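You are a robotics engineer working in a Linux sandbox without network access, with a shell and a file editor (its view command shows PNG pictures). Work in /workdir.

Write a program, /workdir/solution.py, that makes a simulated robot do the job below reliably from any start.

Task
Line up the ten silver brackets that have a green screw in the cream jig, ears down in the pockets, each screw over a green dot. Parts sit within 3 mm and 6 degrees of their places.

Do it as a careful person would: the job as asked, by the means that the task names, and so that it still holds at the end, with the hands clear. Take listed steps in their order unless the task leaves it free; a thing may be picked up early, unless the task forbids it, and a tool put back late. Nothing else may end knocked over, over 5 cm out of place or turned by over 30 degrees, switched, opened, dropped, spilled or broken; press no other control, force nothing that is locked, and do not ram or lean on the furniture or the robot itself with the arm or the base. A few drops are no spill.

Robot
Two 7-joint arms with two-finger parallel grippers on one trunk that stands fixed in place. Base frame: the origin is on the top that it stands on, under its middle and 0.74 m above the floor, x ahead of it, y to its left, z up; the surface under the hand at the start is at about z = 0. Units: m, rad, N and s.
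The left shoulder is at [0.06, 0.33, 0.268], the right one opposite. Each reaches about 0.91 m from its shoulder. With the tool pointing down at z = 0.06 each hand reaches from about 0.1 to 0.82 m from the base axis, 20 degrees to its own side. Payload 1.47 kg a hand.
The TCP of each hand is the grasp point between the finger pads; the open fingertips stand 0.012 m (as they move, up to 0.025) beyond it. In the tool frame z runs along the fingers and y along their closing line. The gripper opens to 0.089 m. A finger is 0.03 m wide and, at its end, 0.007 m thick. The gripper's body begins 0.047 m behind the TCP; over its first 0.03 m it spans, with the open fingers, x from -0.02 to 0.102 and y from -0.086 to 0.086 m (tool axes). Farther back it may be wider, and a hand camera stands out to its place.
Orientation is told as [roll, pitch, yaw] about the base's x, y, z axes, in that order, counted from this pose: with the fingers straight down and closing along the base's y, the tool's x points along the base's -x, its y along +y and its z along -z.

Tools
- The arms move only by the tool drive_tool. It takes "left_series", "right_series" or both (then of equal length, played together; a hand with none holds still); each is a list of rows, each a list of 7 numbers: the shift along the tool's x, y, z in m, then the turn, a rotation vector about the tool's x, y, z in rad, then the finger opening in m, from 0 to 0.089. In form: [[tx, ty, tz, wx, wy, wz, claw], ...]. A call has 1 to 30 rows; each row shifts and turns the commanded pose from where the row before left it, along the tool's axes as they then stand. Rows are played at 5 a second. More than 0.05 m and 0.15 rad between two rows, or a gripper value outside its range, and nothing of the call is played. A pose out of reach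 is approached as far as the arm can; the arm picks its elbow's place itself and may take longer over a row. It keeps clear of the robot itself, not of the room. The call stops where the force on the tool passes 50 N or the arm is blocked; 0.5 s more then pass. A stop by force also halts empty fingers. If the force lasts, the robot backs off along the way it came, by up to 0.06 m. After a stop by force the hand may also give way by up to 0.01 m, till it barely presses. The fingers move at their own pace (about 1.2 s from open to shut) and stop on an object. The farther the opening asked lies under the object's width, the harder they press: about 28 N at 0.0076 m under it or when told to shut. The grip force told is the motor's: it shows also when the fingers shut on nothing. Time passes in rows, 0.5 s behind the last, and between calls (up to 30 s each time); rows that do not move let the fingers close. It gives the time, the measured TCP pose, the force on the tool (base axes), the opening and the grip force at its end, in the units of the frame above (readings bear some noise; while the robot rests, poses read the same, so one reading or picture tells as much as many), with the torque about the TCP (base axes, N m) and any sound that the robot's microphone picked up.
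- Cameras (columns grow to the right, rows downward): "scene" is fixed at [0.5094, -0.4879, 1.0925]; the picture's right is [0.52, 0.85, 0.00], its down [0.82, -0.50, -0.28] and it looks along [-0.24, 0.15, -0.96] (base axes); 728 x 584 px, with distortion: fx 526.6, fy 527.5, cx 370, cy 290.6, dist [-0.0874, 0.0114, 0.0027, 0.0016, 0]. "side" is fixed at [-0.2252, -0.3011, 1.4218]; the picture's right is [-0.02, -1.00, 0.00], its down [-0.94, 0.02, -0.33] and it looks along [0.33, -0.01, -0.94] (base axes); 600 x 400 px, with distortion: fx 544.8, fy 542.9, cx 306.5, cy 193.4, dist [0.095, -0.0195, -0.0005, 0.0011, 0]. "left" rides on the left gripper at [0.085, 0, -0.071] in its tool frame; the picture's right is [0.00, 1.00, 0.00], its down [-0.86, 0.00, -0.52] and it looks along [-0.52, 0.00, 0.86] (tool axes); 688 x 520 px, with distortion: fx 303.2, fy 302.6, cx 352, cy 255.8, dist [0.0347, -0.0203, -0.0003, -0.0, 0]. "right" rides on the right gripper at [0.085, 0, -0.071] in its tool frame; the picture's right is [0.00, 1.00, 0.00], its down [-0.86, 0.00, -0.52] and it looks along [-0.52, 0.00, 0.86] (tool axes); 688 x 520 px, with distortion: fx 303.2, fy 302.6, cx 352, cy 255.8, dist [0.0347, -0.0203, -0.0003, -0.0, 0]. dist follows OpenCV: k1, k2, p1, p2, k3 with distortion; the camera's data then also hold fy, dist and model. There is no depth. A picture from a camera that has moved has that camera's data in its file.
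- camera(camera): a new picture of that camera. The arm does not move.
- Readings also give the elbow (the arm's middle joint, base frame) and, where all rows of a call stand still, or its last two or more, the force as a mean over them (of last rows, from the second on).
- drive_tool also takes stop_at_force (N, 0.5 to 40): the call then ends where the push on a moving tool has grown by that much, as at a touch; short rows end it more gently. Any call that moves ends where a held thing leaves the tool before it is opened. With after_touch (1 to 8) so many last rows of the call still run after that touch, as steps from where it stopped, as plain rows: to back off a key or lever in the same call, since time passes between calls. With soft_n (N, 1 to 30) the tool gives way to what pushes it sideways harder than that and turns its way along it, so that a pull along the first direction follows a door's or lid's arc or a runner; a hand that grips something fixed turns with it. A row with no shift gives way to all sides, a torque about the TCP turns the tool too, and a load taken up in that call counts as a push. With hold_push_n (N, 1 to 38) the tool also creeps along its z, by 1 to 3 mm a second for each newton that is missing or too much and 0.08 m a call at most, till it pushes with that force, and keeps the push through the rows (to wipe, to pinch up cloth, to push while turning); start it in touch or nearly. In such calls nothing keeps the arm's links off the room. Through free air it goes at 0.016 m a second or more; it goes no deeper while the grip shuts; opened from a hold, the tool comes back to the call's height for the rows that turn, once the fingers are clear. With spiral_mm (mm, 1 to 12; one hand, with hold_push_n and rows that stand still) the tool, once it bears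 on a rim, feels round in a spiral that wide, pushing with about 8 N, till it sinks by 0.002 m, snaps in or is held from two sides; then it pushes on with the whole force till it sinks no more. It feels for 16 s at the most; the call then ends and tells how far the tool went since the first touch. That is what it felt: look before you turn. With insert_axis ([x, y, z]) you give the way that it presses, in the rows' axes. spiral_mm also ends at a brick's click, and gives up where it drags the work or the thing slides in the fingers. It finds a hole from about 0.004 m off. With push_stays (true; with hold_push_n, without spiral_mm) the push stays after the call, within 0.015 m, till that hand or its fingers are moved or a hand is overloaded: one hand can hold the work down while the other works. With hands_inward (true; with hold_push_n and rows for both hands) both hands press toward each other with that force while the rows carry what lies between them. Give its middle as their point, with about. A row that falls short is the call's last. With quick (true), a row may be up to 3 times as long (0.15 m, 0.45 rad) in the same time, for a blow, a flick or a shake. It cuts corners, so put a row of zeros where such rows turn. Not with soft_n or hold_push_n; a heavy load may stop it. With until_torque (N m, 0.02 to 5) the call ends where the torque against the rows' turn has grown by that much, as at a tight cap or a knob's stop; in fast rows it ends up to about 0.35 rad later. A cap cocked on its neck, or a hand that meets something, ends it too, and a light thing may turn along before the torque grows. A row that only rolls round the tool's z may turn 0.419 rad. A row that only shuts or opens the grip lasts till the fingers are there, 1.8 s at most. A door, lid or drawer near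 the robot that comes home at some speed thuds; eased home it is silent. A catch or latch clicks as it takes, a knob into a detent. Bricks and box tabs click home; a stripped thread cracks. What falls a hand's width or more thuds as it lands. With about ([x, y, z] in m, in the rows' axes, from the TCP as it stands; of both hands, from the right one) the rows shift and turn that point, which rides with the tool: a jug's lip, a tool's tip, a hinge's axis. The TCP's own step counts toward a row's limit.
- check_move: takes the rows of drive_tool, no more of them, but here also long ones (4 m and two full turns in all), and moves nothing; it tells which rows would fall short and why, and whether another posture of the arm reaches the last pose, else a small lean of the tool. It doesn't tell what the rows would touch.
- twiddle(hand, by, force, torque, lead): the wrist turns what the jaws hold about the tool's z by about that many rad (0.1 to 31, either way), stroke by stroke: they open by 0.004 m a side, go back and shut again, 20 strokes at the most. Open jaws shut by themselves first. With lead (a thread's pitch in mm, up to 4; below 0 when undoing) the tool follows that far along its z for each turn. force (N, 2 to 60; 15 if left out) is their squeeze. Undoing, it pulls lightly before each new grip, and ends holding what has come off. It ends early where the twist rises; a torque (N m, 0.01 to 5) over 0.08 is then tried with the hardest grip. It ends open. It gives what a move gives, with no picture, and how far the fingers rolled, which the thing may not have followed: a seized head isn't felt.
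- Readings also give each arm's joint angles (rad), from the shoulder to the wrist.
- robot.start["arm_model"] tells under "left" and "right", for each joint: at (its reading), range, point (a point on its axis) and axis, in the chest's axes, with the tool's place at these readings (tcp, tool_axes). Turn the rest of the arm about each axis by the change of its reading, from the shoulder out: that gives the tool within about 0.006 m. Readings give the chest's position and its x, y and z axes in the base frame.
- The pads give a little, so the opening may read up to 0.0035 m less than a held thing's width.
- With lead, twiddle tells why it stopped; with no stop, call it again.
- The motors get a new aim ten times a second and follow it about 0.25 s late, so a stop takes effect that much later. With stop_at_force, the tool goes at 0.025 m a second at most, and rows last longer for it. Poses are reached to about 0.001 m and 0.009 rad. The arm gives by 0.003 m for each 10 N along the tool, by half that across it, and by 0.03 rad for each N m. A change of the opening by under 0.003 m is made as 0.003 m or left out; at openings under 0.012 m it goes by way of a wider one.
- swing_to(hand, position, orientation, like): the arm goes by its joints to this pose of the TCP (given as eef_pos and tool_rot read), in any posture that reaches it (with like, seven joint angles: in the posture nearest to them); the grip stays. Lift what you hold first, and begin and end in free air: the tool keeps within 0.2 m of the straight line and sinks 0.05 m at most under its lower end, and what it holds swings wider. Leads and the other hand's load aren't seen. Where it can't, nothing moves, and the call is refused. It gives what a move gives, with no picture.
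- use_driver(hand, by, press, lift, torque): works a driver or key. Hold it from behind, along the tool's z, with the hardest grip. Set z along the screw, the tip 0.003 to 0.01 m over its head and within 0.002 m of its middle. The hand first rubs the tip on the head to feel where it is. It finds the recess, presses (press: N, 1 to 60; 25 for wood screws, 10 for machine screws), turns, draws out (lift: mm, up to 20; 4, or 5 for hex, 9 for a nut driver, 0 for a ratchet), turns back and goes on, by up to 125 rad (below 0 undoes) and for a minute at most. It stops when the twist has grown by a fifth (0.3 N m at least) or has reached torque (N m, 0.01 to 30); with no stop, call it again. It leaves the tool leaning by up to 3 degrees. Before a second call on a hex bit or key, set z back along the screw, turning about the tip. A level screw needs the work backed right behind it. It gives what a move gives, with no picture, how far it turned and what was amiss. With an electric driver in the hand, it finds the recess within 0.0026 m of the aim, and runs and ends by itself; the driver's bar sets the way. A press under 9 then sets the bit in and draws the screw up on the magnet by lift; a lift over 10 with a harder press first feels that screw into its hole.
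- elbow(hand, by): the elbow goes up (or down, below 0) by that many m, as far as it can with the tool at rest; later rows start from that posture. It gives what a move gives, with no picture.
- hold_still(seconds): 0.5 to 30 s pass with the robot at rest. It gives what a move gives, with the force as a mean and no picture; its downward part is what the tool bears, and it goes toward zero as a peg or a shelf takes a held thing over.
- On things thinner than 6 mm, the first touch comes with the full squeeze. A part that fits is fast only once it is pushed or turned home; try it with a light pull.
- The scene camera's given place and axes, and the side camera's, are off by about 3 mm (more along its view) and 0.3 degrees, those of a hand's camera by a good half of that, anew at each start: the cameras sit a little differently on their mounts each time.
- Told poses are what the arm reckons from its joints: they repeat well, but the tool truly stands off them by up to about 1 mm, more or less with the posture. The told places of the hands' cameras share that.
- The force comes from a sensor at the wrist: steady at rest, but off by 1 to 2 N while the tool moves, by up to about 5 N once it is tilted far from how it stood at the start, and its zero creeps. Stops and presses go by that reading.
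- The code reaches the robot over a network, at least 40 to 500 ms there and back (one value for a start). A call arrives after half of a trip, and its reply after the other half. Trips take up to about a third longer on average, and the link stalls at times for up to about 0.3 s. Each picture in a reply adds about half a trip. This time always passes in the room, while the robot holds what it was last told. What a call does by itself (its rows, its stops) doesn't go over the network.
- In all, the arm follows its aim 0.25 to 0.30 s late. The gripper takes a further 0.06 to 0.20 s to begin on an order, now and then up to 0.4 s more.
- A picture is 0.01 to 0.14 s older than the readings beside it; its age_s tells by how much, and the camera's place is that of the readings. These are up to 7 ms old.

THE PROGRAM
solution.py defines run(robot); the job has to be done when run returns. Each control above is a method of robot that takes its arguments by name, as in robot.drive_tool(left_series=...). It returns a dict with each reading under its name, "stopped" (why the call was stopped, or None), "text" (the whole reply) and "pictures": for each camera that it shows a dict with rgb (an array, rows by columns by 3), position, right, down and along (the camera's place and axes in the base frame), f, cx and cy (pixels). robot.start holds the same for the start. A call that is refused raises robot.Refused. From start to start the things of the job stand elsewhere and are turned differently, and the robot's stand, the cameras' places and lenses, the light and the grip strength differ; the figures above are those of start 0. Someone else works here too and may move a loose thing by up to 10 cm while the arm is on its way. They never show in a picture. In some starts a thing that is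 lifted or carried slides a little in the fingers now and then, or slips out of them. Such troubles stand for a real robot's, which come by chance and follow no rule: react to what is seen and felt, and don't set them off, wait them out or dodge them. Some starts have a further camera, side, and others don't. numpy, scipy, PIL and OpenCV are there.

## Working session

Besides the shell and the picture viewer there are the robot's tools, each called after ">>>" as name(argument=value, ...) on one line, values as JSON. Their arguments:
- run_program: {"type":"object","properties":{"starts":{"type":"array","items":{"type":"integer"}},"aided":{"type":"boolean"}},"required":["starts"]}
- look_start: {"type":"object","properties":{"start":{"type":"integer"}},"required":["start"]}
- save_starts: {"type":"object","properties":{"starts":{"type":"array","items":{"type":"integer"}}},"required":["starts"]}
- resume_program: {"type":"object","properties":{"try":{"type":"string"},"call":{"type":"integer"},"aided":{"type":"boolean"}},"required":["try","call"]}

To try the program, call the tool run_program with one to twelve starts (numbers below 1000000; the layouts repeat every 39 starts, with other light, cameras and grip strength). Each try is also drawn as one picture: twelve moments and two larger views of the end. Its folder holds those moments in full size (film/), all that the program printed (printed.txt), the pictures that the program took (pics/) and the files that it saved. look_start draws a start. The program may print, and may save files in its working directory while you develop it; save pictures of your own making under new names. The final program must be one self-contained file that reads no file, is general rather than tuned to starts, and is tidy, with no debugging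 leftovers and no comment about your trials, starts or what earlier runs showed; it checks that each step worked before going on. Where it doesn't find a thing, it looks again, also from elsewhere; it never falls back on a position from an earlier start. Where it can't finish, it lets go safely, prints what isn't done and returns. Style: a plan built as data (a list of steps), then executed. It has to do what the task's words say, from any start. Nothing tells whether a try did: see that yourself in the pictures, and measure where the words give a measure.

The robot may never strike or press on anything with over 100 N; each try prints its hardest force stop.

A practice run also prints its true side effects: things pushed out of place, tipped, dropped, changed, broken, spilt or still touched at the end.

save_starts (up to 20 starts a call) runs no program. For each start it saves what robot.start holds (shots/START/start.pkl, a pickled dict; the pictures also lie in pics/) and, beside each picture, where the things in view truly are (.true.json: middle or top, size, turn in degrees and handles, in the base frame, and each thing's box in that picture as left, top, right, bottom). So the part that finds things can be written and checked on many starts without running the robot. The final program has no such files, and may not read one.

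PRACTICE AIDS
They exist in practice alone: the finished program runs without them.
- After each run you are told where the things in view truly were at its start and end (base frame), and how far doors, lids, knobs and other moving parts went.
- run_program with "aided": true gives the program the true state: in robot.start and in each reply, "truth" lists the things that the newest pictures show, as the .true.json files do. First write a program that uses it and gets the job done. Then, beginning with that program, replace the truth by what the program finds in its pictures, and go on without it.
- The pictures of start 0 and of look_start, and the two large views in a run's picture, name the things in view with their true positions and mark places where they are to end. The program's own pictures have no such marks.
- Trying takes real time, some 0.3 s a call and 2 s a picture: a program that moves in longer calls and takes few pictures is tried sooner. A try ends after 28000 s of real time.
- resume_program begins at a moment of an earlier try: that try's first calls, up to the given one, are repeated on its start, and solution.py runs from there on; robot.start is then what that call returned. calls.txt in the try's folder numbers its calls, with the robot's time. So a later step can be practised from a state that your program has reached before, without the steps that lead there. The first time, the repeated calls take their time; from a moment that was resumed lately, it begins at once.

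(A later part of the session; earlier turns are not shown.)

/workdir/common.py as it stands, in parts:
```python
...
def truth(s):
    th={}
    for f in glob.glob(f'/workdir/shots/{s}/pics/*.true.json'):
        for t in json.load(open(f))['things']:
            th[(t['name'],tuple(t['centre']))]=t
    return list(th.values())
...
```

View /workdir/v/a.png

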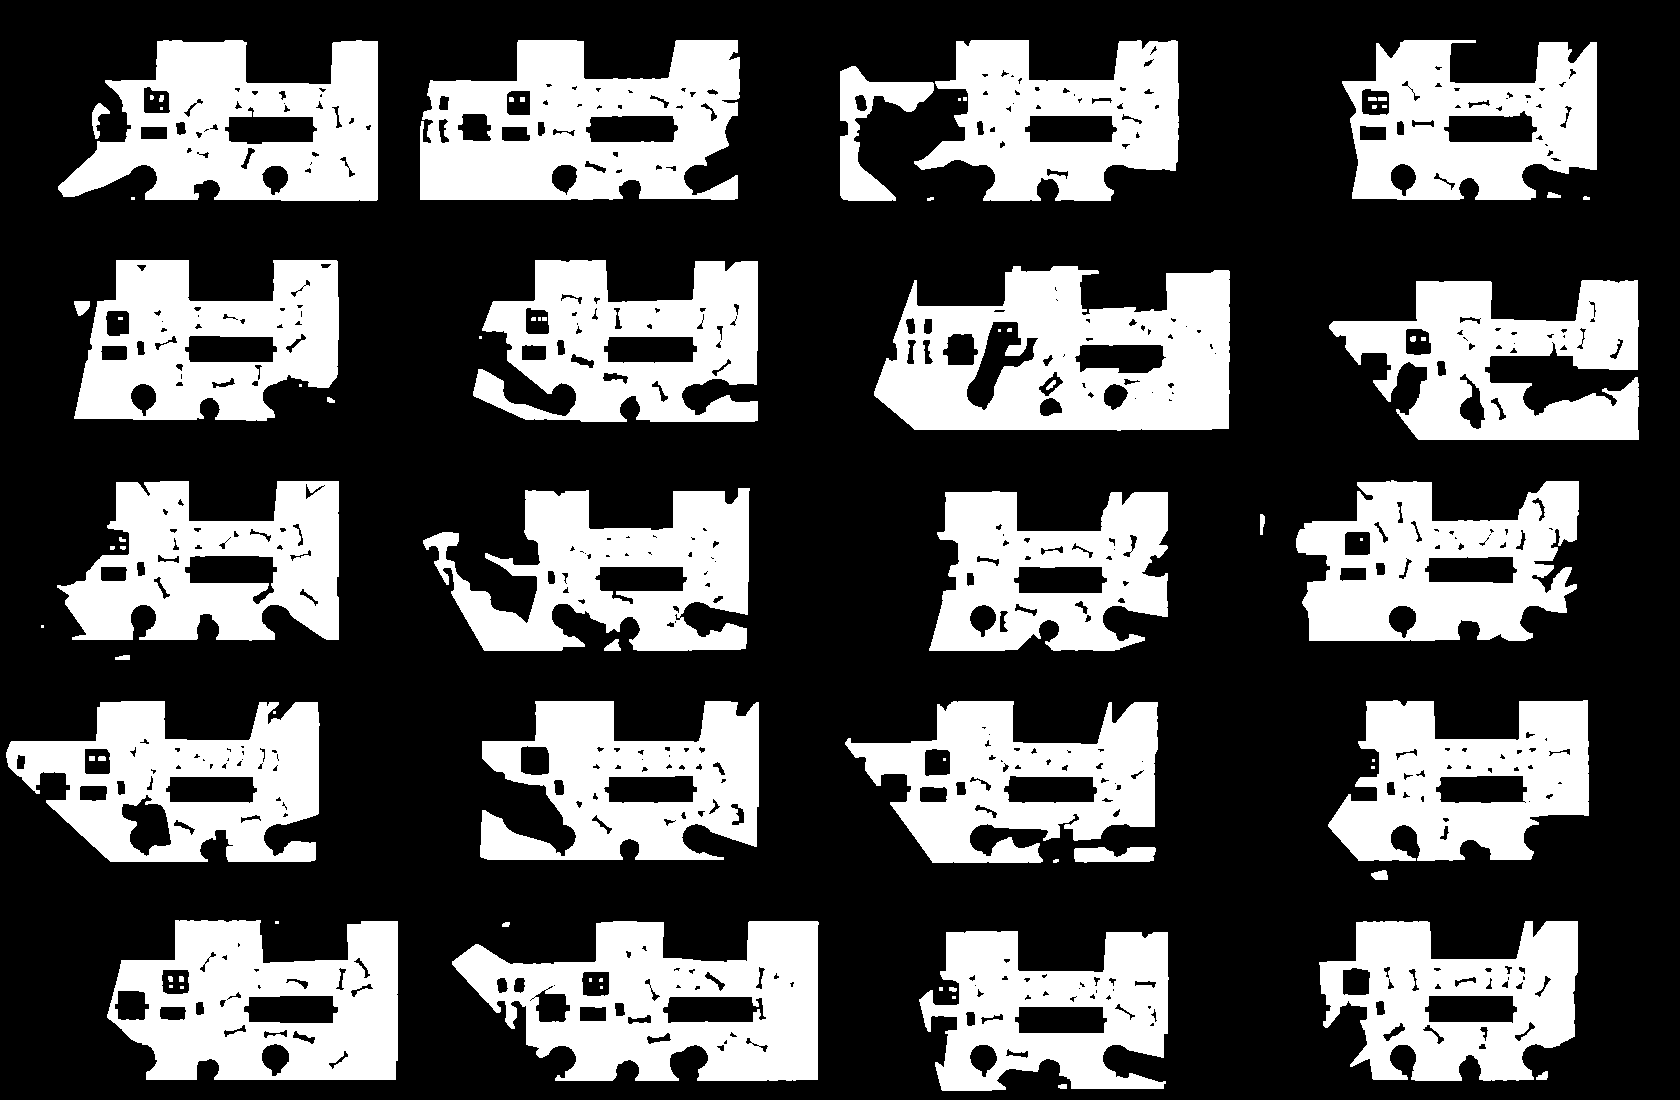

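```bash
cd /workdir && ls && cat build.sh && cat src/a_head.py src/b_kin.py
```

```text
build.sh
carve.py
common.py
feas.py
hull.pkl
kin0.py
lay.py
lib.py
nulls.py
pics
probe_an.py
runs
shots
showhull.py
solution.py
src
start0
v
x_probe.py
x_t.py
xlib.py
#!/bin/bash
cd /workdir; cat src/[a-y]_*.py > lib.py
if [ -n "$1" ]; then cat lib.py $1 > solution.py; else cp lib.py solution.py; fi
python3 -c "import ast;ast.parse(open('solution.py').read())"
"""Line up the ten screw-bearing brackets in the cream jig.

The program surveys the table with its cameras, calibrates each hand camera on
the jig's green dots, and then carries one bracket after another into a pocket.
All motion is planned against a model of the arms, the mast, the walls and the
standing leaflets. Lengths are in m, angles in rad, poses are 4 x 4 matrices.
"""
from dataclasses import dataclass, field

import cv2
import numpy as np
from scipy import ndimage
from scipy.optimize import least_squares
from scipy.spatial.transform import Rotation

HANDS = ("left", "right")
OTHER = {"left": "right", "right": "left"}


class StepFailed(Exception):
    """A step did not work; the message says what was seen or felt."""


# ---------------------------------------------------------------- geometry

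def pose(position=(0, 0, 0), rotvec=(0, 0, 0)):
    matrix = np.eye(4)
    matrix[:3, :3] = Rotation.from_rotvec(rotvec).as_matrix()
    matrix[:3, 3] = position
    return matrix


def flat_pose(x, y, z, yaw):
    return pose((x, y, z), (0, 0, yaw))


def apply(matrix, points):
    return np.asarray(points) @ matrix[:3, :3].T + matrix[:3, 3]


def inverse(matrix):
    return np.linalg.inv(matrix)


def rotvec_of(rotation):
    return Rotation.from_matrix(rotation).as_rotvec()


def yaw_of(matrix):
    return np.arctan2(matrix[1, 0], matrix[0, 0])


def raised(matrix, height):
    return pose((0, 0, height)) @ matrix


def gap(a, b):
    """Distance and angle between two poses."""
    return np.linalg.norm(a[:3, 3] - b[:3, 3]), np.linalg.norm(rotvec_of(a[:3, :3].T @ b[:3, :3]))


def blend(a, b, share):
    turn = rotvec_of(a[:3, :3].T @ b[:3, :3])
    result = a @ pose(rotvec=share * turn)
    result[:3, 3] = a[:3, 3] + share * (b[:3, 3] - a[:3, 3])
    return result


def unit(vectors):
    return vectors / np.maximum(np.linalg.norm(vectors, axis=-1, keepdims=True), 1e-12)


# -------------------------------------------------------------- kinematics

FINGERS_DOWN = np.diag([-1.0, 1.0, -1.0, 1.0])
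MIRROR = np.diag([1.0, -1.0, 1.0, 1.0])  # the left arm is the right arm's mirror image
RIGHT_SHOULDER = np.array([0.06, -0.33, 0.268])
UPPER_ARM, ELBOW_IN, ELBOW_OUT, FOREARM, WRIST, HAND_LENGTH = 0.293, 0.0525, 0.0775, 0.3425, 0.076, 0.2467
LINKS = ((0, 0, 0), (-1, 0, 0), (1, 0, UPPER_ARM), (1, ELBOW_IN, 0), (1, ELBOW_OUT, FOREARM),
         (1, 0, 0), (-1, WRIST, HAND_LENGTH))  # quarter turns about x, shift along x, shift along z
JOINT_MIN = np.array([-3.054, -2.024, -3.054, -0.052, -3.054, -1.658, -3.054])
JOINT_MAX = np.array([3.054, 2.059, 3.054, 3.159, 3.054, 3.106, 3.054])
QUARTER_X = np.array([[1.0, 0, 0], [0, 0, -1], [0, 1, 0]])


def turns_about_z(angles):
    matrices = np.zeros((len(angles), 3, 3))
    matrices[:, 0, 0] = matrices[:, 1, 1] = np.cos(angles)
    matrices[:, 1, 0] = np.sin(angles)
    matrices[:, 0, 1] = -np.sin(angles)
    matrices[:, 2, 2] = 1
    return matrices


def link_frames(hand, postures):
    """Frames of the seven links for each posture; the last one is the tool's."""
    angles = np.array(postures, float, ndmin=2)
    angles[:, 3] = np.pi - angles[:, 3]
    frame = pose(RIGHT_SHOULDER) if hand == "right" else MIRROR @ pose(RIGHT_SHOULDER)
    frames = np.empty((len(angles), 7, 4, 4))
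    for joint, (quarters, along_x, along_z) in enumerate(LINKS):
        twist = np.linalg.matrix_power(QUARTER_X, quarters % 4)
        step = np.zeros((len(angles), 4, 4))
        step[:, :3, :3] = twist @ turns_about_z(angles[:, joint])
        step[:, :3, 3] = twist @ (along_x, 0, along_z)
        step[:, 3, 3] = 1
        frame = frames[:, joint] = frame @ step
    if hand == "left":
        frames[:, 6] = frames[:, 6] @ MIRROR
    return frames


def tool_pose(hand, posture):
    return link_frames(hand, posture)[0, 6]


def within_limits(postures, margin):
    return ((postures > JOINT_MIN + margin) & (postures < JOINT_MAX - margin)).all(axis=-1)


def postures_for(hand, tool, samples=240, margin=0.1):
    """All postures that put the tool at a pose, sampled over the last joint."""
    if hand == "left":
        tool = MIRROR @ tool @ MIRROR
    q7 = np.linspace(JOINT_MIN[6], JOINT_MAX[6], samples)
    wrist_axes = tool[:3, :3] @ turns_about_z(-q7) @ QUARTER_X
    reach = tool[:3, 3] - HAND_LENGTH * tool[:3, 2] - WRIST * wrist_axes[:, :, 0] - RIGHT_SHOULDER
    a = ELBOW_IN * ELBOW_OUT - UPPER_ARM * FOREARM
    b = ELBOW_IN * FOREARM + UPPER_ARM * ELBOW_OUT
    squares = ELBOW_IN ** 2 + UPPER_ARM ** 2 + ELBOW_OUT ** 2 + FOREARM ** 2
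    stretch = ((reach ** 2).sum(axis=1) - squares) / (2 * np.hypot(a, b))
    bend = np.arctan2(b, a) - np.arccos(np.clip(stretch, -1, 1))
    cos, sin, zero = np.cos(bend), np.sin(bend), np.zeros(samples)
    line = unit(np.stack([ELBOW_IN + ELBOW_OUT * cos + FOREARM * sin, zero,
                          UPPER_ARM + ELBOW_OUT * sin - FOREARM * cos], axis=1))
    forearm = np.stack([sin, zero, -cos], axis=1)
    along = (forearm * line).sum(axis=1)
    aside = unit(forearm - along[:, None] * line)
    local = np.stack([line, aside, np.cross(line, aside)], axis=1)

    # The arm swivels about the shoulder-wrist line till the forearm is square to joint 6.
    reach = unit(reach)
    lean = (reach * wrist_axes[:, :, 2]).sum(axis=1)
    first = unit(wrist_axes[:, :, 2] - lean[:, None] * reach)
    swivel_cos = -along * lean / np.sqrt(np.maximum((1 - along ** 2) * (1 - lean ** 2), 1e-12))
    swivel_sin = np.sqrt(np.clip(1 - swivel_cos ** 2, 0, 1))
    solvable = (np.abs(stretch) < 0.995) & (np.abs(swivel_cos) < 1)
    found = []
    for side in (1, -1):
        out = swivel_cos[:, None] * first + side * swivel_sin[:, None] * np.cross(reach, first)
        upper = np.stack([reach, out, np.cross(reach, out)], axis=2) @ local
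        rest = np.swapaxes(upper @ QUARTER_X @ turns_about_z(bend) @ QUARTER_X, 1, 2) @ wrist_axes
        q5, q6 = np.arctan2(rest[:, 0, 2], -rest[:, 1, 2]), np.arctan2(rest[:, 2, 0], rest[:, 2, 1])
        for flip in (1, -1):
            q1 = np.arctan2(flip * upper[:, 1, 2], flip * upper[:, 0, 2])
            q2 = flip * np.arccos(np.clip(upper[:, 2, 2], -1, 1))
            q3 = np.arctan2(flip * upper[:, 2, 1], -flip * upper[:, 2, 0])
            found.append(np.stack([q1, q2, q3, np.pi - bend, q5, q6, q7], axis=1)[solvable])
    found = np.vstack(found)
    return found[within_limits(found, margin)]


def step_toward(hand, postures, tool):
    """One least-motion step of each posture toward a tool pose, and the error before it."""
    frames = link_frames(hand, postures)
    now = frames[:, 6]
    signs = np.array([1, 1, 1, -1, 1, 1, 1]) * (1 if hand == "right" else -1)
    axes = frames[:, :, :3, 2] * signs[:, None]
    jacobian = np.concatenate([np.cross(axes, now[:, None, :3, 3] - frames[:, :, :3, 3]), axes], axis=2)
    error = np.hstack([tool[..., :3, 3] - now[:, :3, 3],
                       rotvec_of(tool[..., :3, :3] @ np.swapaxes(now[:, :3, :3], 1, 2))])
    normal = np.swapaxes(jacobian, 1, 2) @ jacobian + 1e-5 * np.eye(6)
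    change = (jacobian @ np.linalg.solve(normal, error[:, :, None]))[:, :, 0]
    return postures + change, np.abs(error).max(axis=1)


def follow(hand, postures, start, end):
    """Postures that the arm passes when it is driven along a line, and which ones get there."""
    distance, angle = gap(start, end)
    count = 1 + int(max(distance / 0.012, angle / 0.08))
    postures = np.array(postures, float, ndmin=2)
    track = [postures]
    for share in list(np.arange(1, count + 1) / count) + [1, 1]:
        postures, error = step_toward(hand, postures, blend(start, end, share))
        track.append(postures)
    track = np.stack(track, axis=1)
    smooth = np.abs(np.diff(track, axis=1)).max(axis=(1, 2)) < 0.25
    return track, smooth & (error < 1e-3) & within_limits(track[:, 1:], 0.03).all(axis=1)
```

```bash
cd /workdir && cat src/c_body.py src/d_view.py && cat common.py && cat feas.py && cat x_t.py
```

```text
# ------------------------------------------------------ shapes of the robot

def both_sides(*spheres):
    return [(x, side * y, z, radius) for x, y, z, radius in spheres for side in (1, -1)]


LINK_SPHERES = (  # x, y, z, radius in each link's frame
    [(0, 0, -0.08, 0.055), (0, 0, -0.04, 0.055), (0, 0, 0, 0.058), (0, 0.04, 0, 0.058)],
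    [(0, 0, 0.068, 0.058), (0, -0.055, 0.075, 0.055), (0, -0.105, 0.065, 0.058),
     (0, -0.105, 0.01, 0.055), (0, -0.15, 0, 0.05), (0, -0.195, 0, 0.048)],
    [(0.005, 0.005, -0.06, 0.048), (0.03, 0.02, -0.025, 0.05), (0.0525, 0.025, 0, 0.052),
     (0.0525, -0.02, 0, 0.052)],
    [(0, 0, 0.068, 0.054), (0.04, -0.042, 0.07, 0.05), (0.075, -0.082, 0.06, 0.052),
     (0.0775, -0.085, 0.005, 0.052), (0.0775, -0.13, 0, 0.05), (0.0775, -0.175, 0, 0.05)],
    [(0, 0.005, -0.14, 0.047), (0, 0.04, -0.1, 0.04), (0, 0.06, -0.055, 0.04), (0, 0.055, 0, 0.045)],
    [(0, 0, 0.015, 0.05), (0.04, 0.005, 0.005, 0.052), (0.076, 0, 0, 0.048), (0.076, 0.04, 0, 0.046),
     (0.076, 0.08, 0, 0.046)],
    [(0.091, 0, -0.081, 0.022), (0.062, 0, -0.102, 0.012), (0.003, 0, -0.066, 0.028)]
    + both_sides((0, 0.042, -0.165, 0.016), (0, 0.018, -0.125, 0.042), (0, 0.025, -0.09, 0.036),
                 (0.003, 0.033, -0.066, 0.028), (-0.04, 0.01, -0.087, 0.02), (-0.04, 0.01, -0.108, 0.02)),
)
FINGER_SPHERES = both_sides(  # with the fingers wide open
    (0, 0.068, -0.065, 0.02), (0, 0.058, -0.042, 0.018), (0.007, 0.05, -0.02, 0.011), (-0.007, 0.05, -0.02, 0.011),
    (0.009, 0.048, 0.004, 0.009), (-0.009, 0.048, 0.004, 0.009))
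SPHERES = np.array([sphere for link in LINK_SPHERES for sphere in link] + FINGER_SPHERES)
RADII = SPHERES[:, 3]
SPHERE_LINK = np.array([n for n, link in enumerate(LINK_SPHERES) for _ in link] + [6] * len(FINGER_SPHERES))
IS_FINGER = np.arange(len(SPHERES)) >= len(SPHERES) - len(FINGER_SPHERES)
WIDE_OPEN = 0.089
FINGER_HALF_WIDTH = 0.015
MAST_SPHERES = np.array(
    [(0, 0, z, 0.052) for z in (0.01, 0.04, 0.065)]
    + both_sides(*[(x, 0.012, 0.098, 0.024) for x in np.arange(-0.11, 0.06, 0.0275)])
    + [(0.016 - 0.22 * z, 0, z, 0.03) for z in np.arange(0.13, 0.76, 0.035)]
    + [(-0.11, 0, 0.82, 0.1)])


BASE_SPHERES = np.array(both_sides(
    (0.06, 0.33, 0, 0.066), (0, 0.33, 0.03, 0.04), *[(0.06, 0.33, z, 0.055) for z in np.arange(0.03, 0.16, 0.03)]))


def tip_length(opening):
    """How far the fingertips stand beyond the TCP; the fingers swing forward as they shut."""
    return np.sqrt(0.055 ** 2 - (opening / 2 - 0.009) ** 2) - 0.03


def sphere_centres(frames, opening):
    local = SPHERES[:, :3].copy()
    local[IS_FINGER, 1] -= np.sign(local[IS_FINGER, 1]) * (WIDE_OPEN - opening) / 2
    local[IS_FINGER, 2] += tip_length(opening) - tip_length(WIDE_OPEN)
    frames = frames[:, SPHERE_LINK]
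    return np.einsum("nsij,sj->nsi", frames[:, :, :3, :3], local) + frames[:, :, :3, 3]


def finger_boxes(opening):
    """Boxes in the tool's frame that hide things from the hand's own camera."""
    pad, tip = opening / 2, tip_length(opening)
    boxes = [((-0.03, -0.06, -0.1), (0.03, 0.06, -0.044))]
    for inner, outer, back, front, half in ((pad - 0.001, pad + 0.009, tip - 0.02, tip + 0.001, 0.016),
                                            (pad - 0.001, pad + 0.016, tip - 0.06, tip - 0.012, 0.017),
                                            (pad, pad + 0.045, tip - 0.1, tip - 0.04, 0.016)):
        boxes += [((-half, inner, back), (half, outer, front)), ((-half, -outer, back), (half, -inner, front))]
    return np.array(boxes)


def hidden_by_boxes(eye, points, boxes):
    """Whether the line from the eye to each point passes through one of the boxes."""
    rays = points - eye
    rays = np.where(np.abs(rays) < 1e-9, 1e-9, rays)[:, None, None, :]
    shares = (boxes - eye) / rays
    enter, leave = shares.min(axis=2).max(axis=2), shares.max(axis=2).min(axis=2)
    return ((enter < leave) & (enter < 1) & (leave > 0)).any(axis=1)


def hidden_by_spheres(eye, points, centres, radii):
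    rays = points - eye
    shares = np.clip(rays @ (centres - eye).T / (rays ** 2).sum(axis=1)[:, None], 0, 1)
    nearest = eye + shares[:, :, None] * rays[:, None, :]
    return (np.linalg.norm(nearest - centres, axis=2) < radii).any(axis=1)


def sphere_gaps(centres, radii, other_centres, other_radii):
    """Gaps between all spheres of one set and all of another, for each posture."""
    squares = ((centres ** 2).sum(axis=-1)[..., :, None] + (other_centres ** 2).sum(axis=-1)[..., None, :]
               - 2 * centres @ np.swapaxes(other_centres, -1, -2))
    return np.sqrt(np.maximum(squares, 0)) - radii[:, None] - other_radii


# ----------------------------------------------------------------- pictures

@dataclass
class View:
    """One picture with its camera; for a hand's camera also the hand's state."""
    rgb: np.ndarray
    camera: np.ndarray
    matrix: np.ndarray
    distortion: np.ndarray
    hand: str = None
    tool: np.ndarray = None
    opening: float = WIDE_OPEN

    @classmethod
    def of(cls, picture):
        camera = pose(picture["position"])
        camera[:3, :3] = Rotation.from_matrix(
            np.array([picture["right"], picture["down"], picture["along"]]).T).as_matrix()
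        matrix = np.array([[picture["f"], 0, picture["cx"]], [0, picture.get("fy", picture["f"]), picture["cy"]],
                           [0, 0, 1]])
        rgb = np.asarray(picture["rgb"], np.float32)
        return cls(rgb, camera, matrix, np.array(picture.get("dist", np.zeros(5)), float))

    @property
    def eye(self):
        return self.camera[:3, 3]

    def project(self, points, camera=None):
        """Pixels of points in the base frame; those far out of view get negative ones."""
        local = apply(inverse(self.camera if camera is None else camera), points)
        depth = np.maximum(local[..., 2], 1e-6)
        x, y = local[..., 0] / depth, local[..., 1] / depth
        k1, k2, p1, p2, k3 = self.distortion
        r2 = x * x + y * y
        radial = 1 + r2 * (k1 + r2 * (k2 + r2 * k3))
        bent = np.stack([x * radial + 2 * p1 * x * y + p2 * (r2 + 2 * x * x),
                         y * radial + p1 * (r2 + 2 * y * y) + 2 * p2 * x * y], axis=-1)
        return np.where(r2[..., None] < 2.4, bent * np.diag(self.matrix)[:2] + self.matrix[:2, 2], -100.0)

    def on_plane(self, pixels, height):
        """Points at a given height that these pixels show."""
        flat = cv2.undistortPoints(np.array(pixels, float).reshape(-1, 1, 2), self.matrix, self.distortion)[:, 0]
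        rays = np.column_stack([flat, np.ones(len(flat))]) @ self.camera[:3, :3].T
        return self.eye + rays * ((height - self.eye[2]) / np.minimum(rays[:, 2:], -1e-6))

    def contains(self, pixels, border=3):
        rows, columns = self.rgb.shape[:2]
        return ((pixels >= border) & (pixels < (columns - 1 - border, rows - 1 - border))).all(axis=-1)

    def shows(self, points):
        """Whether points lie in the picture and clear of the hand's own fingers."""
        shown = self.contains(self.project(points))
        if self.hand:
            to_tool = inverse(self.tool)
            shown &= ~hidden_by_boxes(apply(to_tool, self.eye), apply(to_tool, points), finger_boxes(self.opening))
        return shown

    def pixel_size(self, point):
        """Length on the table that one pixel covers at a point, taken both ways."""
        pixels = self.project(point + np.array([(0, 0, 0), (0.001, 0, 0), (0, 0.001, 0)]))
        return 0.001 / np.sqrt(max(abs(np.linalg.det(pixels[1:] - pixels[0])), 1e-9))

    def not_blue(self):
        """0 where a pixel has the table's blue, 1 where it has not."""
        red, blue = self.rgb[..., 0], self.rgb[..., 2]
        blueness = cv2.GaussianBlur(blue - red, (0, 0), 0.6) / (cv2.GaussianBlur(blue + red, (0, 0), 0.6) + 8)
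        return np.clip((0.52 - blueness) / 0.3, 0, 1)

    def greenness(self):
        """Above 0.5 on the green of dots and screws, near 0 on metal, jig and table."""
        red, green, blue = np.moveaxis(cv2.GaussianBlur(self.rgb, (0, 0), 0.6), 2, 0)
        over_red = (green - red) / (green + red + 12) / 0.4
        not_table = (green / (blue + 4) - 0.62) / 0.3
        return np.clip(np.minimum(over_red, not_table), 0, 1)


def sample(image, pixels):
    """Image values at fractional pixels, given as an array of any shape that ends in 2."""
    grid = pixels.astype(np.float32)
    flat = grid if grid.ndim == 3 else grid.reshape(1, -1, 2)
    if flat.size == 0:
        return np.zeros(grid.shape[:-1] + image.shape[2:], np.float32)
    values = cv2.remap(image, flat, None, cv2.INTER_LINEAR, borderMode=cv2.BORDER_REPLICATE)
    return values.reshape(grid.shape[:-1] + image.shape[2:])


def plane_grid(low, high, step, height):
    x, y = np.meshgrid(np.arange(low[0], high[0], step), np.arange(low[1], high[1], step), indexing="ij")
    return np.stack([x, y, np.full_like(x, height)], axis=-1)


import pickle,json,glob,numpy as np,cv2
def load(s): return pickle.load(open(f'/workdir/shots/{s}/start.pkl','rb'))
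def truth(s):
    th={}
    for f in glob.glob(f'/workdir/shots/{s}/pics/*.true.json'):
        for t in json.load(open(f))['things']:
            th[(t['name'],tuple(t['centre']))]=t
    return list(th.values())
def proj(p,P):
    P=np.asarray(P,float); R=np.array([p['right'],p['down'],p['along']])
    q=(P-np.asarray(p['position']))@R.T
    x=q[...,0]/q[...,2]; y=q[...,1]/q[...,2]
    k1,k2,p1,p2,k3=p['dist']; r2=x*x+y*y
    d=1+k1*r2+k2*r2*r2+k3*r2**3
    u=p['f']*(x*d+2*p1*x*y+p2*(r2+2*x*x))+p['cx']; v=p['fy']*(y*d+p1*(r2+2*y*y)+2*p2*x*y)+p['cy']
    bad=(q[...,2]<=0)|(r2>3)
    return np.stack([np.where(bad,-1e3,u),np.where(bad,-1e3,v)],-1)
def rect(p,x0,x1,y0,y1,res,z=0):
    xs=np.arange(x1,x0,-res); ys=np.arange(y1,y0,-res)
    X,Y=np.meshgrid(xs,ys,indexing='ij')
    uv=proj(p,np.stack([X,Y,np.full_like(X,z)],-1)).astype(np.float32)
    return cv2.remap(p['rgb'],uv[...,0],uv[...,1],cv2.INTER_CUBIC)
def loadpic(f):
    p=json.load(open(f[:-4]+'.json')); p['rgb']=cv2.imread(f)[...,::-1].copy(); return p
def save(f,im): cv2.imwrite(f,np.ascontiguousarray(im[...,::-1]))
def rectf(p,c,yaw,hx,hy,res,z):
    """image columns = local x, rows = -local y"""
    xs=np.arange(-hx,hx+1e-9,res); ys=np.arange(hy,-hy-1e-9,-res)
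    X,Y=np.meshgrid(xs,ys); co,si=np.cos(yaw),np.sin(yaw)
    uv=proj(p,np.stack([c[0]+co*X-si*Y,c[1]+si*X+co*Y,np.full_like(X,z)],-1)).astype(np.float32)
    return cv2.remap(p['rgb'],uv[...,0],uv[...,1],cv2.INTER_CUBIC)
def grid(im,hx,hy,res,step=0.01):
    im=im.copy(); ov=im.copy()
    for x in np.arange(-int(hx/step),int(hx/step)+1)*step:
        u=int(round((x+hx)/res)); cv2.line(ov,(u,0),(u,im.shape[0]),(255,255,0) if abs(x)>1e-9 else (255,0,0),1); cv2.putText(im,str(int(round(x*1000))),(u+2,12),0,0.4,(255,255,255))
    for y in np.arange(-int(hy/step),int(hy/step)+1)*step:
        v=int(round((hy-y)/res)); cv2.line(ov,(0,v),(im.shape[1],v),(255,255,0) if abs(y)>1e-9 else (255,0,0),1); cv2.putText(im,str(int(round(y*1000))),(2,v-2),0,0.4,(255,255,255))
    return cv2.addWeighted(im,0.65,ov,0.35,0)
from lib import *
from common import truth,load
import sys,time
RAD=SPHERES[:,3]
def clearance(h,Q,wy,wx,leaf):
    C=sphere_centres(link_frames(h,Q)); out={}
    out['wall']=np.minimum((C[...,1]-wy-RAD).min(1),(wx-C[...,0]-RAD).min(1))-0.02
    P=apply(inverse(leaf),C); sl=np.array([-0.265,0.193]);sl/=np.linalg.norm(sl)
    d=np.maximum(np.maximum(P[...,0]*sl[0]+P[...,2]*sl[1],P[...,2]-0.265),-P[...,0]); e=np.abs(P[...,1])-0.21
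    out['leaf']=(np.hypot(np.maximum(d,0),np.maximum(e,0))-RAD).min(1)-0.008
    out['table']=(C[...,2]-RAD)[:,~IS_FINGER].min(1)-0.02
    B=np.vstack([base_spheres('left'),base_spheres('right')]); s=SPHERE_LINK>=3
    out['base']=(sphere_gaps(C[:,s],RAD[s]+0.008*IS_FINGER[s],B[:,:3],B[:,3])).min((1,2))-0.018
    out['mast']=sphere_gaps(C,RAD,MAST_SPHERES[:,:3],MAST_SPHERES[:,3]).min((1,2))-0.002
    a=SPHERE_LINK>=4;b=SPHERE_LINK<=1
    out['self']=sphere_gaps(C[:,a],RAD[a],C[:,b],RAD[b]).min((1,2))-0.02
    a=SPHERE_LINK==6;b=(SPHERE_LINK>=2)&(SPHERE_LINK<=4)
    out['fore']=sphere_gaps(C[:,a],RAD[a],C[:,b],RAD[b]).min((1,2))-0.015
    return out
def grip(flip,tilt):
    h=0.004+0.015*abs(np.sin(tilt))
    return flat_pose(0,0,h,flip*np.pi/2)@FINGERS_DOWN@pose(rotvec=(0,tilt,0))@pose((0,0,-0.0194))
if __name__=='__main__':
  hard=[]
  for s in range(39):
    T=truth(s); bare=max([t['centre'] for t in T if 'bare' in t['name']],key=lambda c:c[1]); jx,jy=bare[0]-0.155,bare[1]-0.158
    lf=[t for t in T if t['name']=='leaflet']; c=lf[0]['centre'] if lf else (jx+0.339,jy); yaw=np.radians(lf[0]['yaw']+90) if lf else 0
    leaf=flat_pose(c[0],c[1],0,yaw)@pose((-0.0965,0,0))
    for t in T:
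        if t['name']!='zinc bracket': continue
        Bp=flat_pose(*t['centre'][:2],0,np.radians(t['yaw'])); best=[]
        for tilt in (0,15,-15,30,-30,-45,-55):
            for h in HANDS:
                for flip in(1,-1):
                    G=Bp@grip(flip,np.radians(tilt)); Q=postures_for(h,G)
                    if not len(Q): continue
                    o=clearance(h,Q,jy-0.55,jx+0.46,leaf); c_=np.min(list(o.values()),0); i=c_.argmax()
                    best.append((round(min(c_[i],0.01),4),-abs(tilt),tilt,h,flip,min(o,key=lambda k:o[k][i]),int((c_>0).sum()),Q[i].round(1).tolist()))
            if tilt<=0 and best and max(best)[0]>=0.01: break
        b=max(best)
        if b[0]<0.01 or b[1]!=0: print(s,round(jx,2),round(jy,2),t['centre'][:2],t['yaw'],b)
from lib import *
from common import load,truth,save
G=plane_grid((-0.15,-1.05),(0.95,1.05),0.005,0)
tiles=[]
for s in range(0,39):
    st=load(s); cnt=np.zeros(G.shape[:2])
    for c,p in st['pictures'].items():
        v=View.of(p); px=v.project(G); b=v.rgb[...,2]
        cnt+=v.contains(px)&(sample(v.not_blue(),px)<0.3)&(sample(b,px)>30)
    m=ndimage.binary_opening(cnt>0,np.ones((3,3)))
    T=truth(s); bare=max([t['centre'] for t in T if 'bare' in t['name']],key=lambda c:c[1]); jx,jy=bare[0]-0.155,bare[1]-0.158
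    P=G[m]; print(s,round(jx,2),round(jy,2),'right',round(P[:,1].min()-jy,3),'far',round(P[:,0].max()-jx,3),'left',round(P[:,1].max(),2),'near',round(P[:,0].min()-jx,2))
    if s<20: tiles.append((m[::-1,::-1]*255).astype(np.uint8))
cv2.imwrite('v/a.png',np.vstack([np.hstack(tiles[i*4:i*4+4]) for i in range(5)]))
```

View /workdir/start0/pics/000_scene.png

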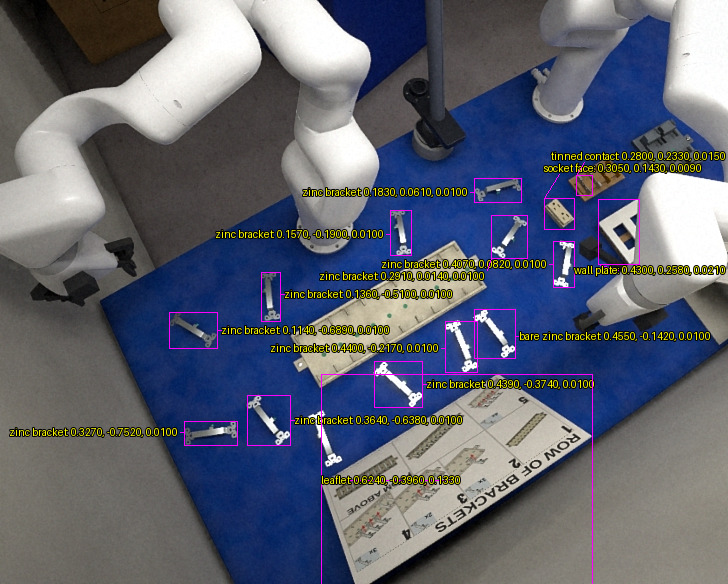

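```bash
cd /workdir && ls runs runs/003_start2/pics | head -120; cat runs/003_start2/calls.txt | cut -c1-200 | head -80; python3 -c "
from common import *
for t in truth(0): print(t)
"
```

```text
runs:
003_start2
004_start27
005_start27
006_start27

runs/003_start2/pics:
000_left.json
000_left.png
000_right.json
000_right.png
000_scene.json
000_scene.png
000_side.json
000_side.png
002_right.json
002_right.png
004_right.json
004_right.png
006_right.json
006_right.png
009_right.json
009_right.png
012_right.json
012_right.png
014_right.json
014_right.png
017_right.json
017_right.png
019_right.json
019_right.png
022_right.json
022_right.png
024_right.json
024_right.png
027_right.json
027_right.png
029_right.json
029_right.png
035_right.json
035_right.png
1 1.1 s drive_tool
2 1.3 s camera
3 3.2 s drive_tool
4 3.3 s camera
5 4.8 s drive_tool
6 5.0 s camera
7 8.8 s drive_tool
8 9.0 s camera
9 11.2 s drive_tool
10 11.4 s camera
11 16.0 s drive_tool
12 16.2 s camera
13 18.3 s drive_tool
14 18.5 s camera
15 20.4 s drive_tool
16 20.6 s camera
17 23.4 s drive_tool
18 23.6 s camera
19 26.8 s drive_tool
20 27.1 s camera
21 29.4 s drive_tool
22 29.6 s camera
23 31.4 s drive_tool
24 31.6 s camera
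25 34.6 s drive_tool
26 38.3 s drive_tool
27 39.6 s drive_tool
28 39.8 s camera
29 40.1 s check_move
{'name': 'zinc bracket', 'centre': [0.157, -0.19, 0.01], 'size': [0.106, 0.033, 0.02], 'yaw': 157.0, 'tilt': 0, 'foot_top_z': [0.0, 0.021]}
{'name': 'zinc bracket', 'centre': [0.183, 0.061, 0.01], 'size': [0.106, 0.033, 0.02], 'yaw': -104.0, 'tilt': 0, 'foot_top_z': [0.0, 0.021]}
{'name': 'zinc bracket', 'centre': [0.407, 0.082, 0.01], 'size': [0.106, 0.033, 0.02], 'yaw': -46.0, 'tilt': 0, 'foot_top_z': [0.0, 0.021], 'box': [432, -22, 563, 82]}
{'name': 'zinc bracket', 'centre': [0.291, 0.014, 0.01], 'size': [0.106, 0.033, 0.02], 'yaw': -67.0, 'tilt': 0, 'foot_top_z': [0.0, 0.021]}
{'name': 'zinc bracket', 'centre': [0.44, -0.217, 0.01], 'size': [0.106, 0.033, 0.02], 'yaw': -11.0, 'tilt': 0, 'foot_top_z': [0.0, 0.021], 'box': [118, -18, 175, 128]}
{'name': 'zinc bracket', 'centre': [0.439, -0.374, 0.01], 'size': [0.106, 0.033, 0.02], 'yaw': 17.0, 'tilt': 0, 'foot_top_z': [0.0, 0.021], 'box': [-15, 65, 36, 128]}
{'name': 'zinc bracket', 'centre': [0.364, -0.638, 0.01], 'size': [0.106, 0.033, 0.02], 'yaw': 10.0, 'tilt': 0, 'foot_top_z': [0.0, 0.021]}
{'name': 'zinc bracket', 'centre': [0.327, -0.752, 0.01], 'size': [0.106, 0.033, 0.02], 'yaw': 68.0, 'tilt': 0, 'foot_top_z': [0.0, 0.021]}
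{'name': 'zinc bracket', 'centre': [0.114, -0.689, 0.01], 'size': [0.106, 0.033, 0.02], 'yaw': 30.0, 'tilt': 0, 'foot_top_z': [0.0, 0.021]}
{'name': 'zinc bracket', 'centre': [0.136, -0.51, 0.01], 'size': [0.106, 0.033, 0.02], 'yaw': 157.0, 'tilt': 0, 'foot_top_z': [0.0, 0.021]}
{'name': 'bare zinc bracket', 'centre': [0.455, -0.142, 0.01], 'size': [0.106, 0.033, 0.02], 'yaw': 3.0, 'tilt': 0, 'foot_top_z': [0.0, 0.021], 'box': [202, 6, 267, 143]}
{'name': 'socket face', 'centre': [0.305, 0.143, 0.009], 'size': [0.063, 0.034, 0.018], 'yaw': 5.0, 'tilt': 0, 'foot_top_z': [0.0, 0.019]}
{'name': 'wall plate', 'centre': [0.43, 0.258, 0.021], 'size': [0.12, 0.116, 0.006], 'yaw': -90.0, 'tilt': 0, 'foot_top_z': [0.018, 0.024], 'box': [608, -20, 719, 125]}
{'name': 'leaflet', 'centre': [0.624, -0.396, 0.133], 'size': [0.42, 0.193, 0.265], 'yaw': -90.0, 'tilt': 0, 'foot_top_z': [0.0, 0.265], 'box': [-16, 164, 243, 516]}
{'name': 'tinned contact', 'centre': [0.28, 0.233, 0.015], 'size': [0.048, 0.004, 0.018], 'yaw': 0.0, 'tilt': 0, 'foot_top_z': [0.006, 0.024]}
```

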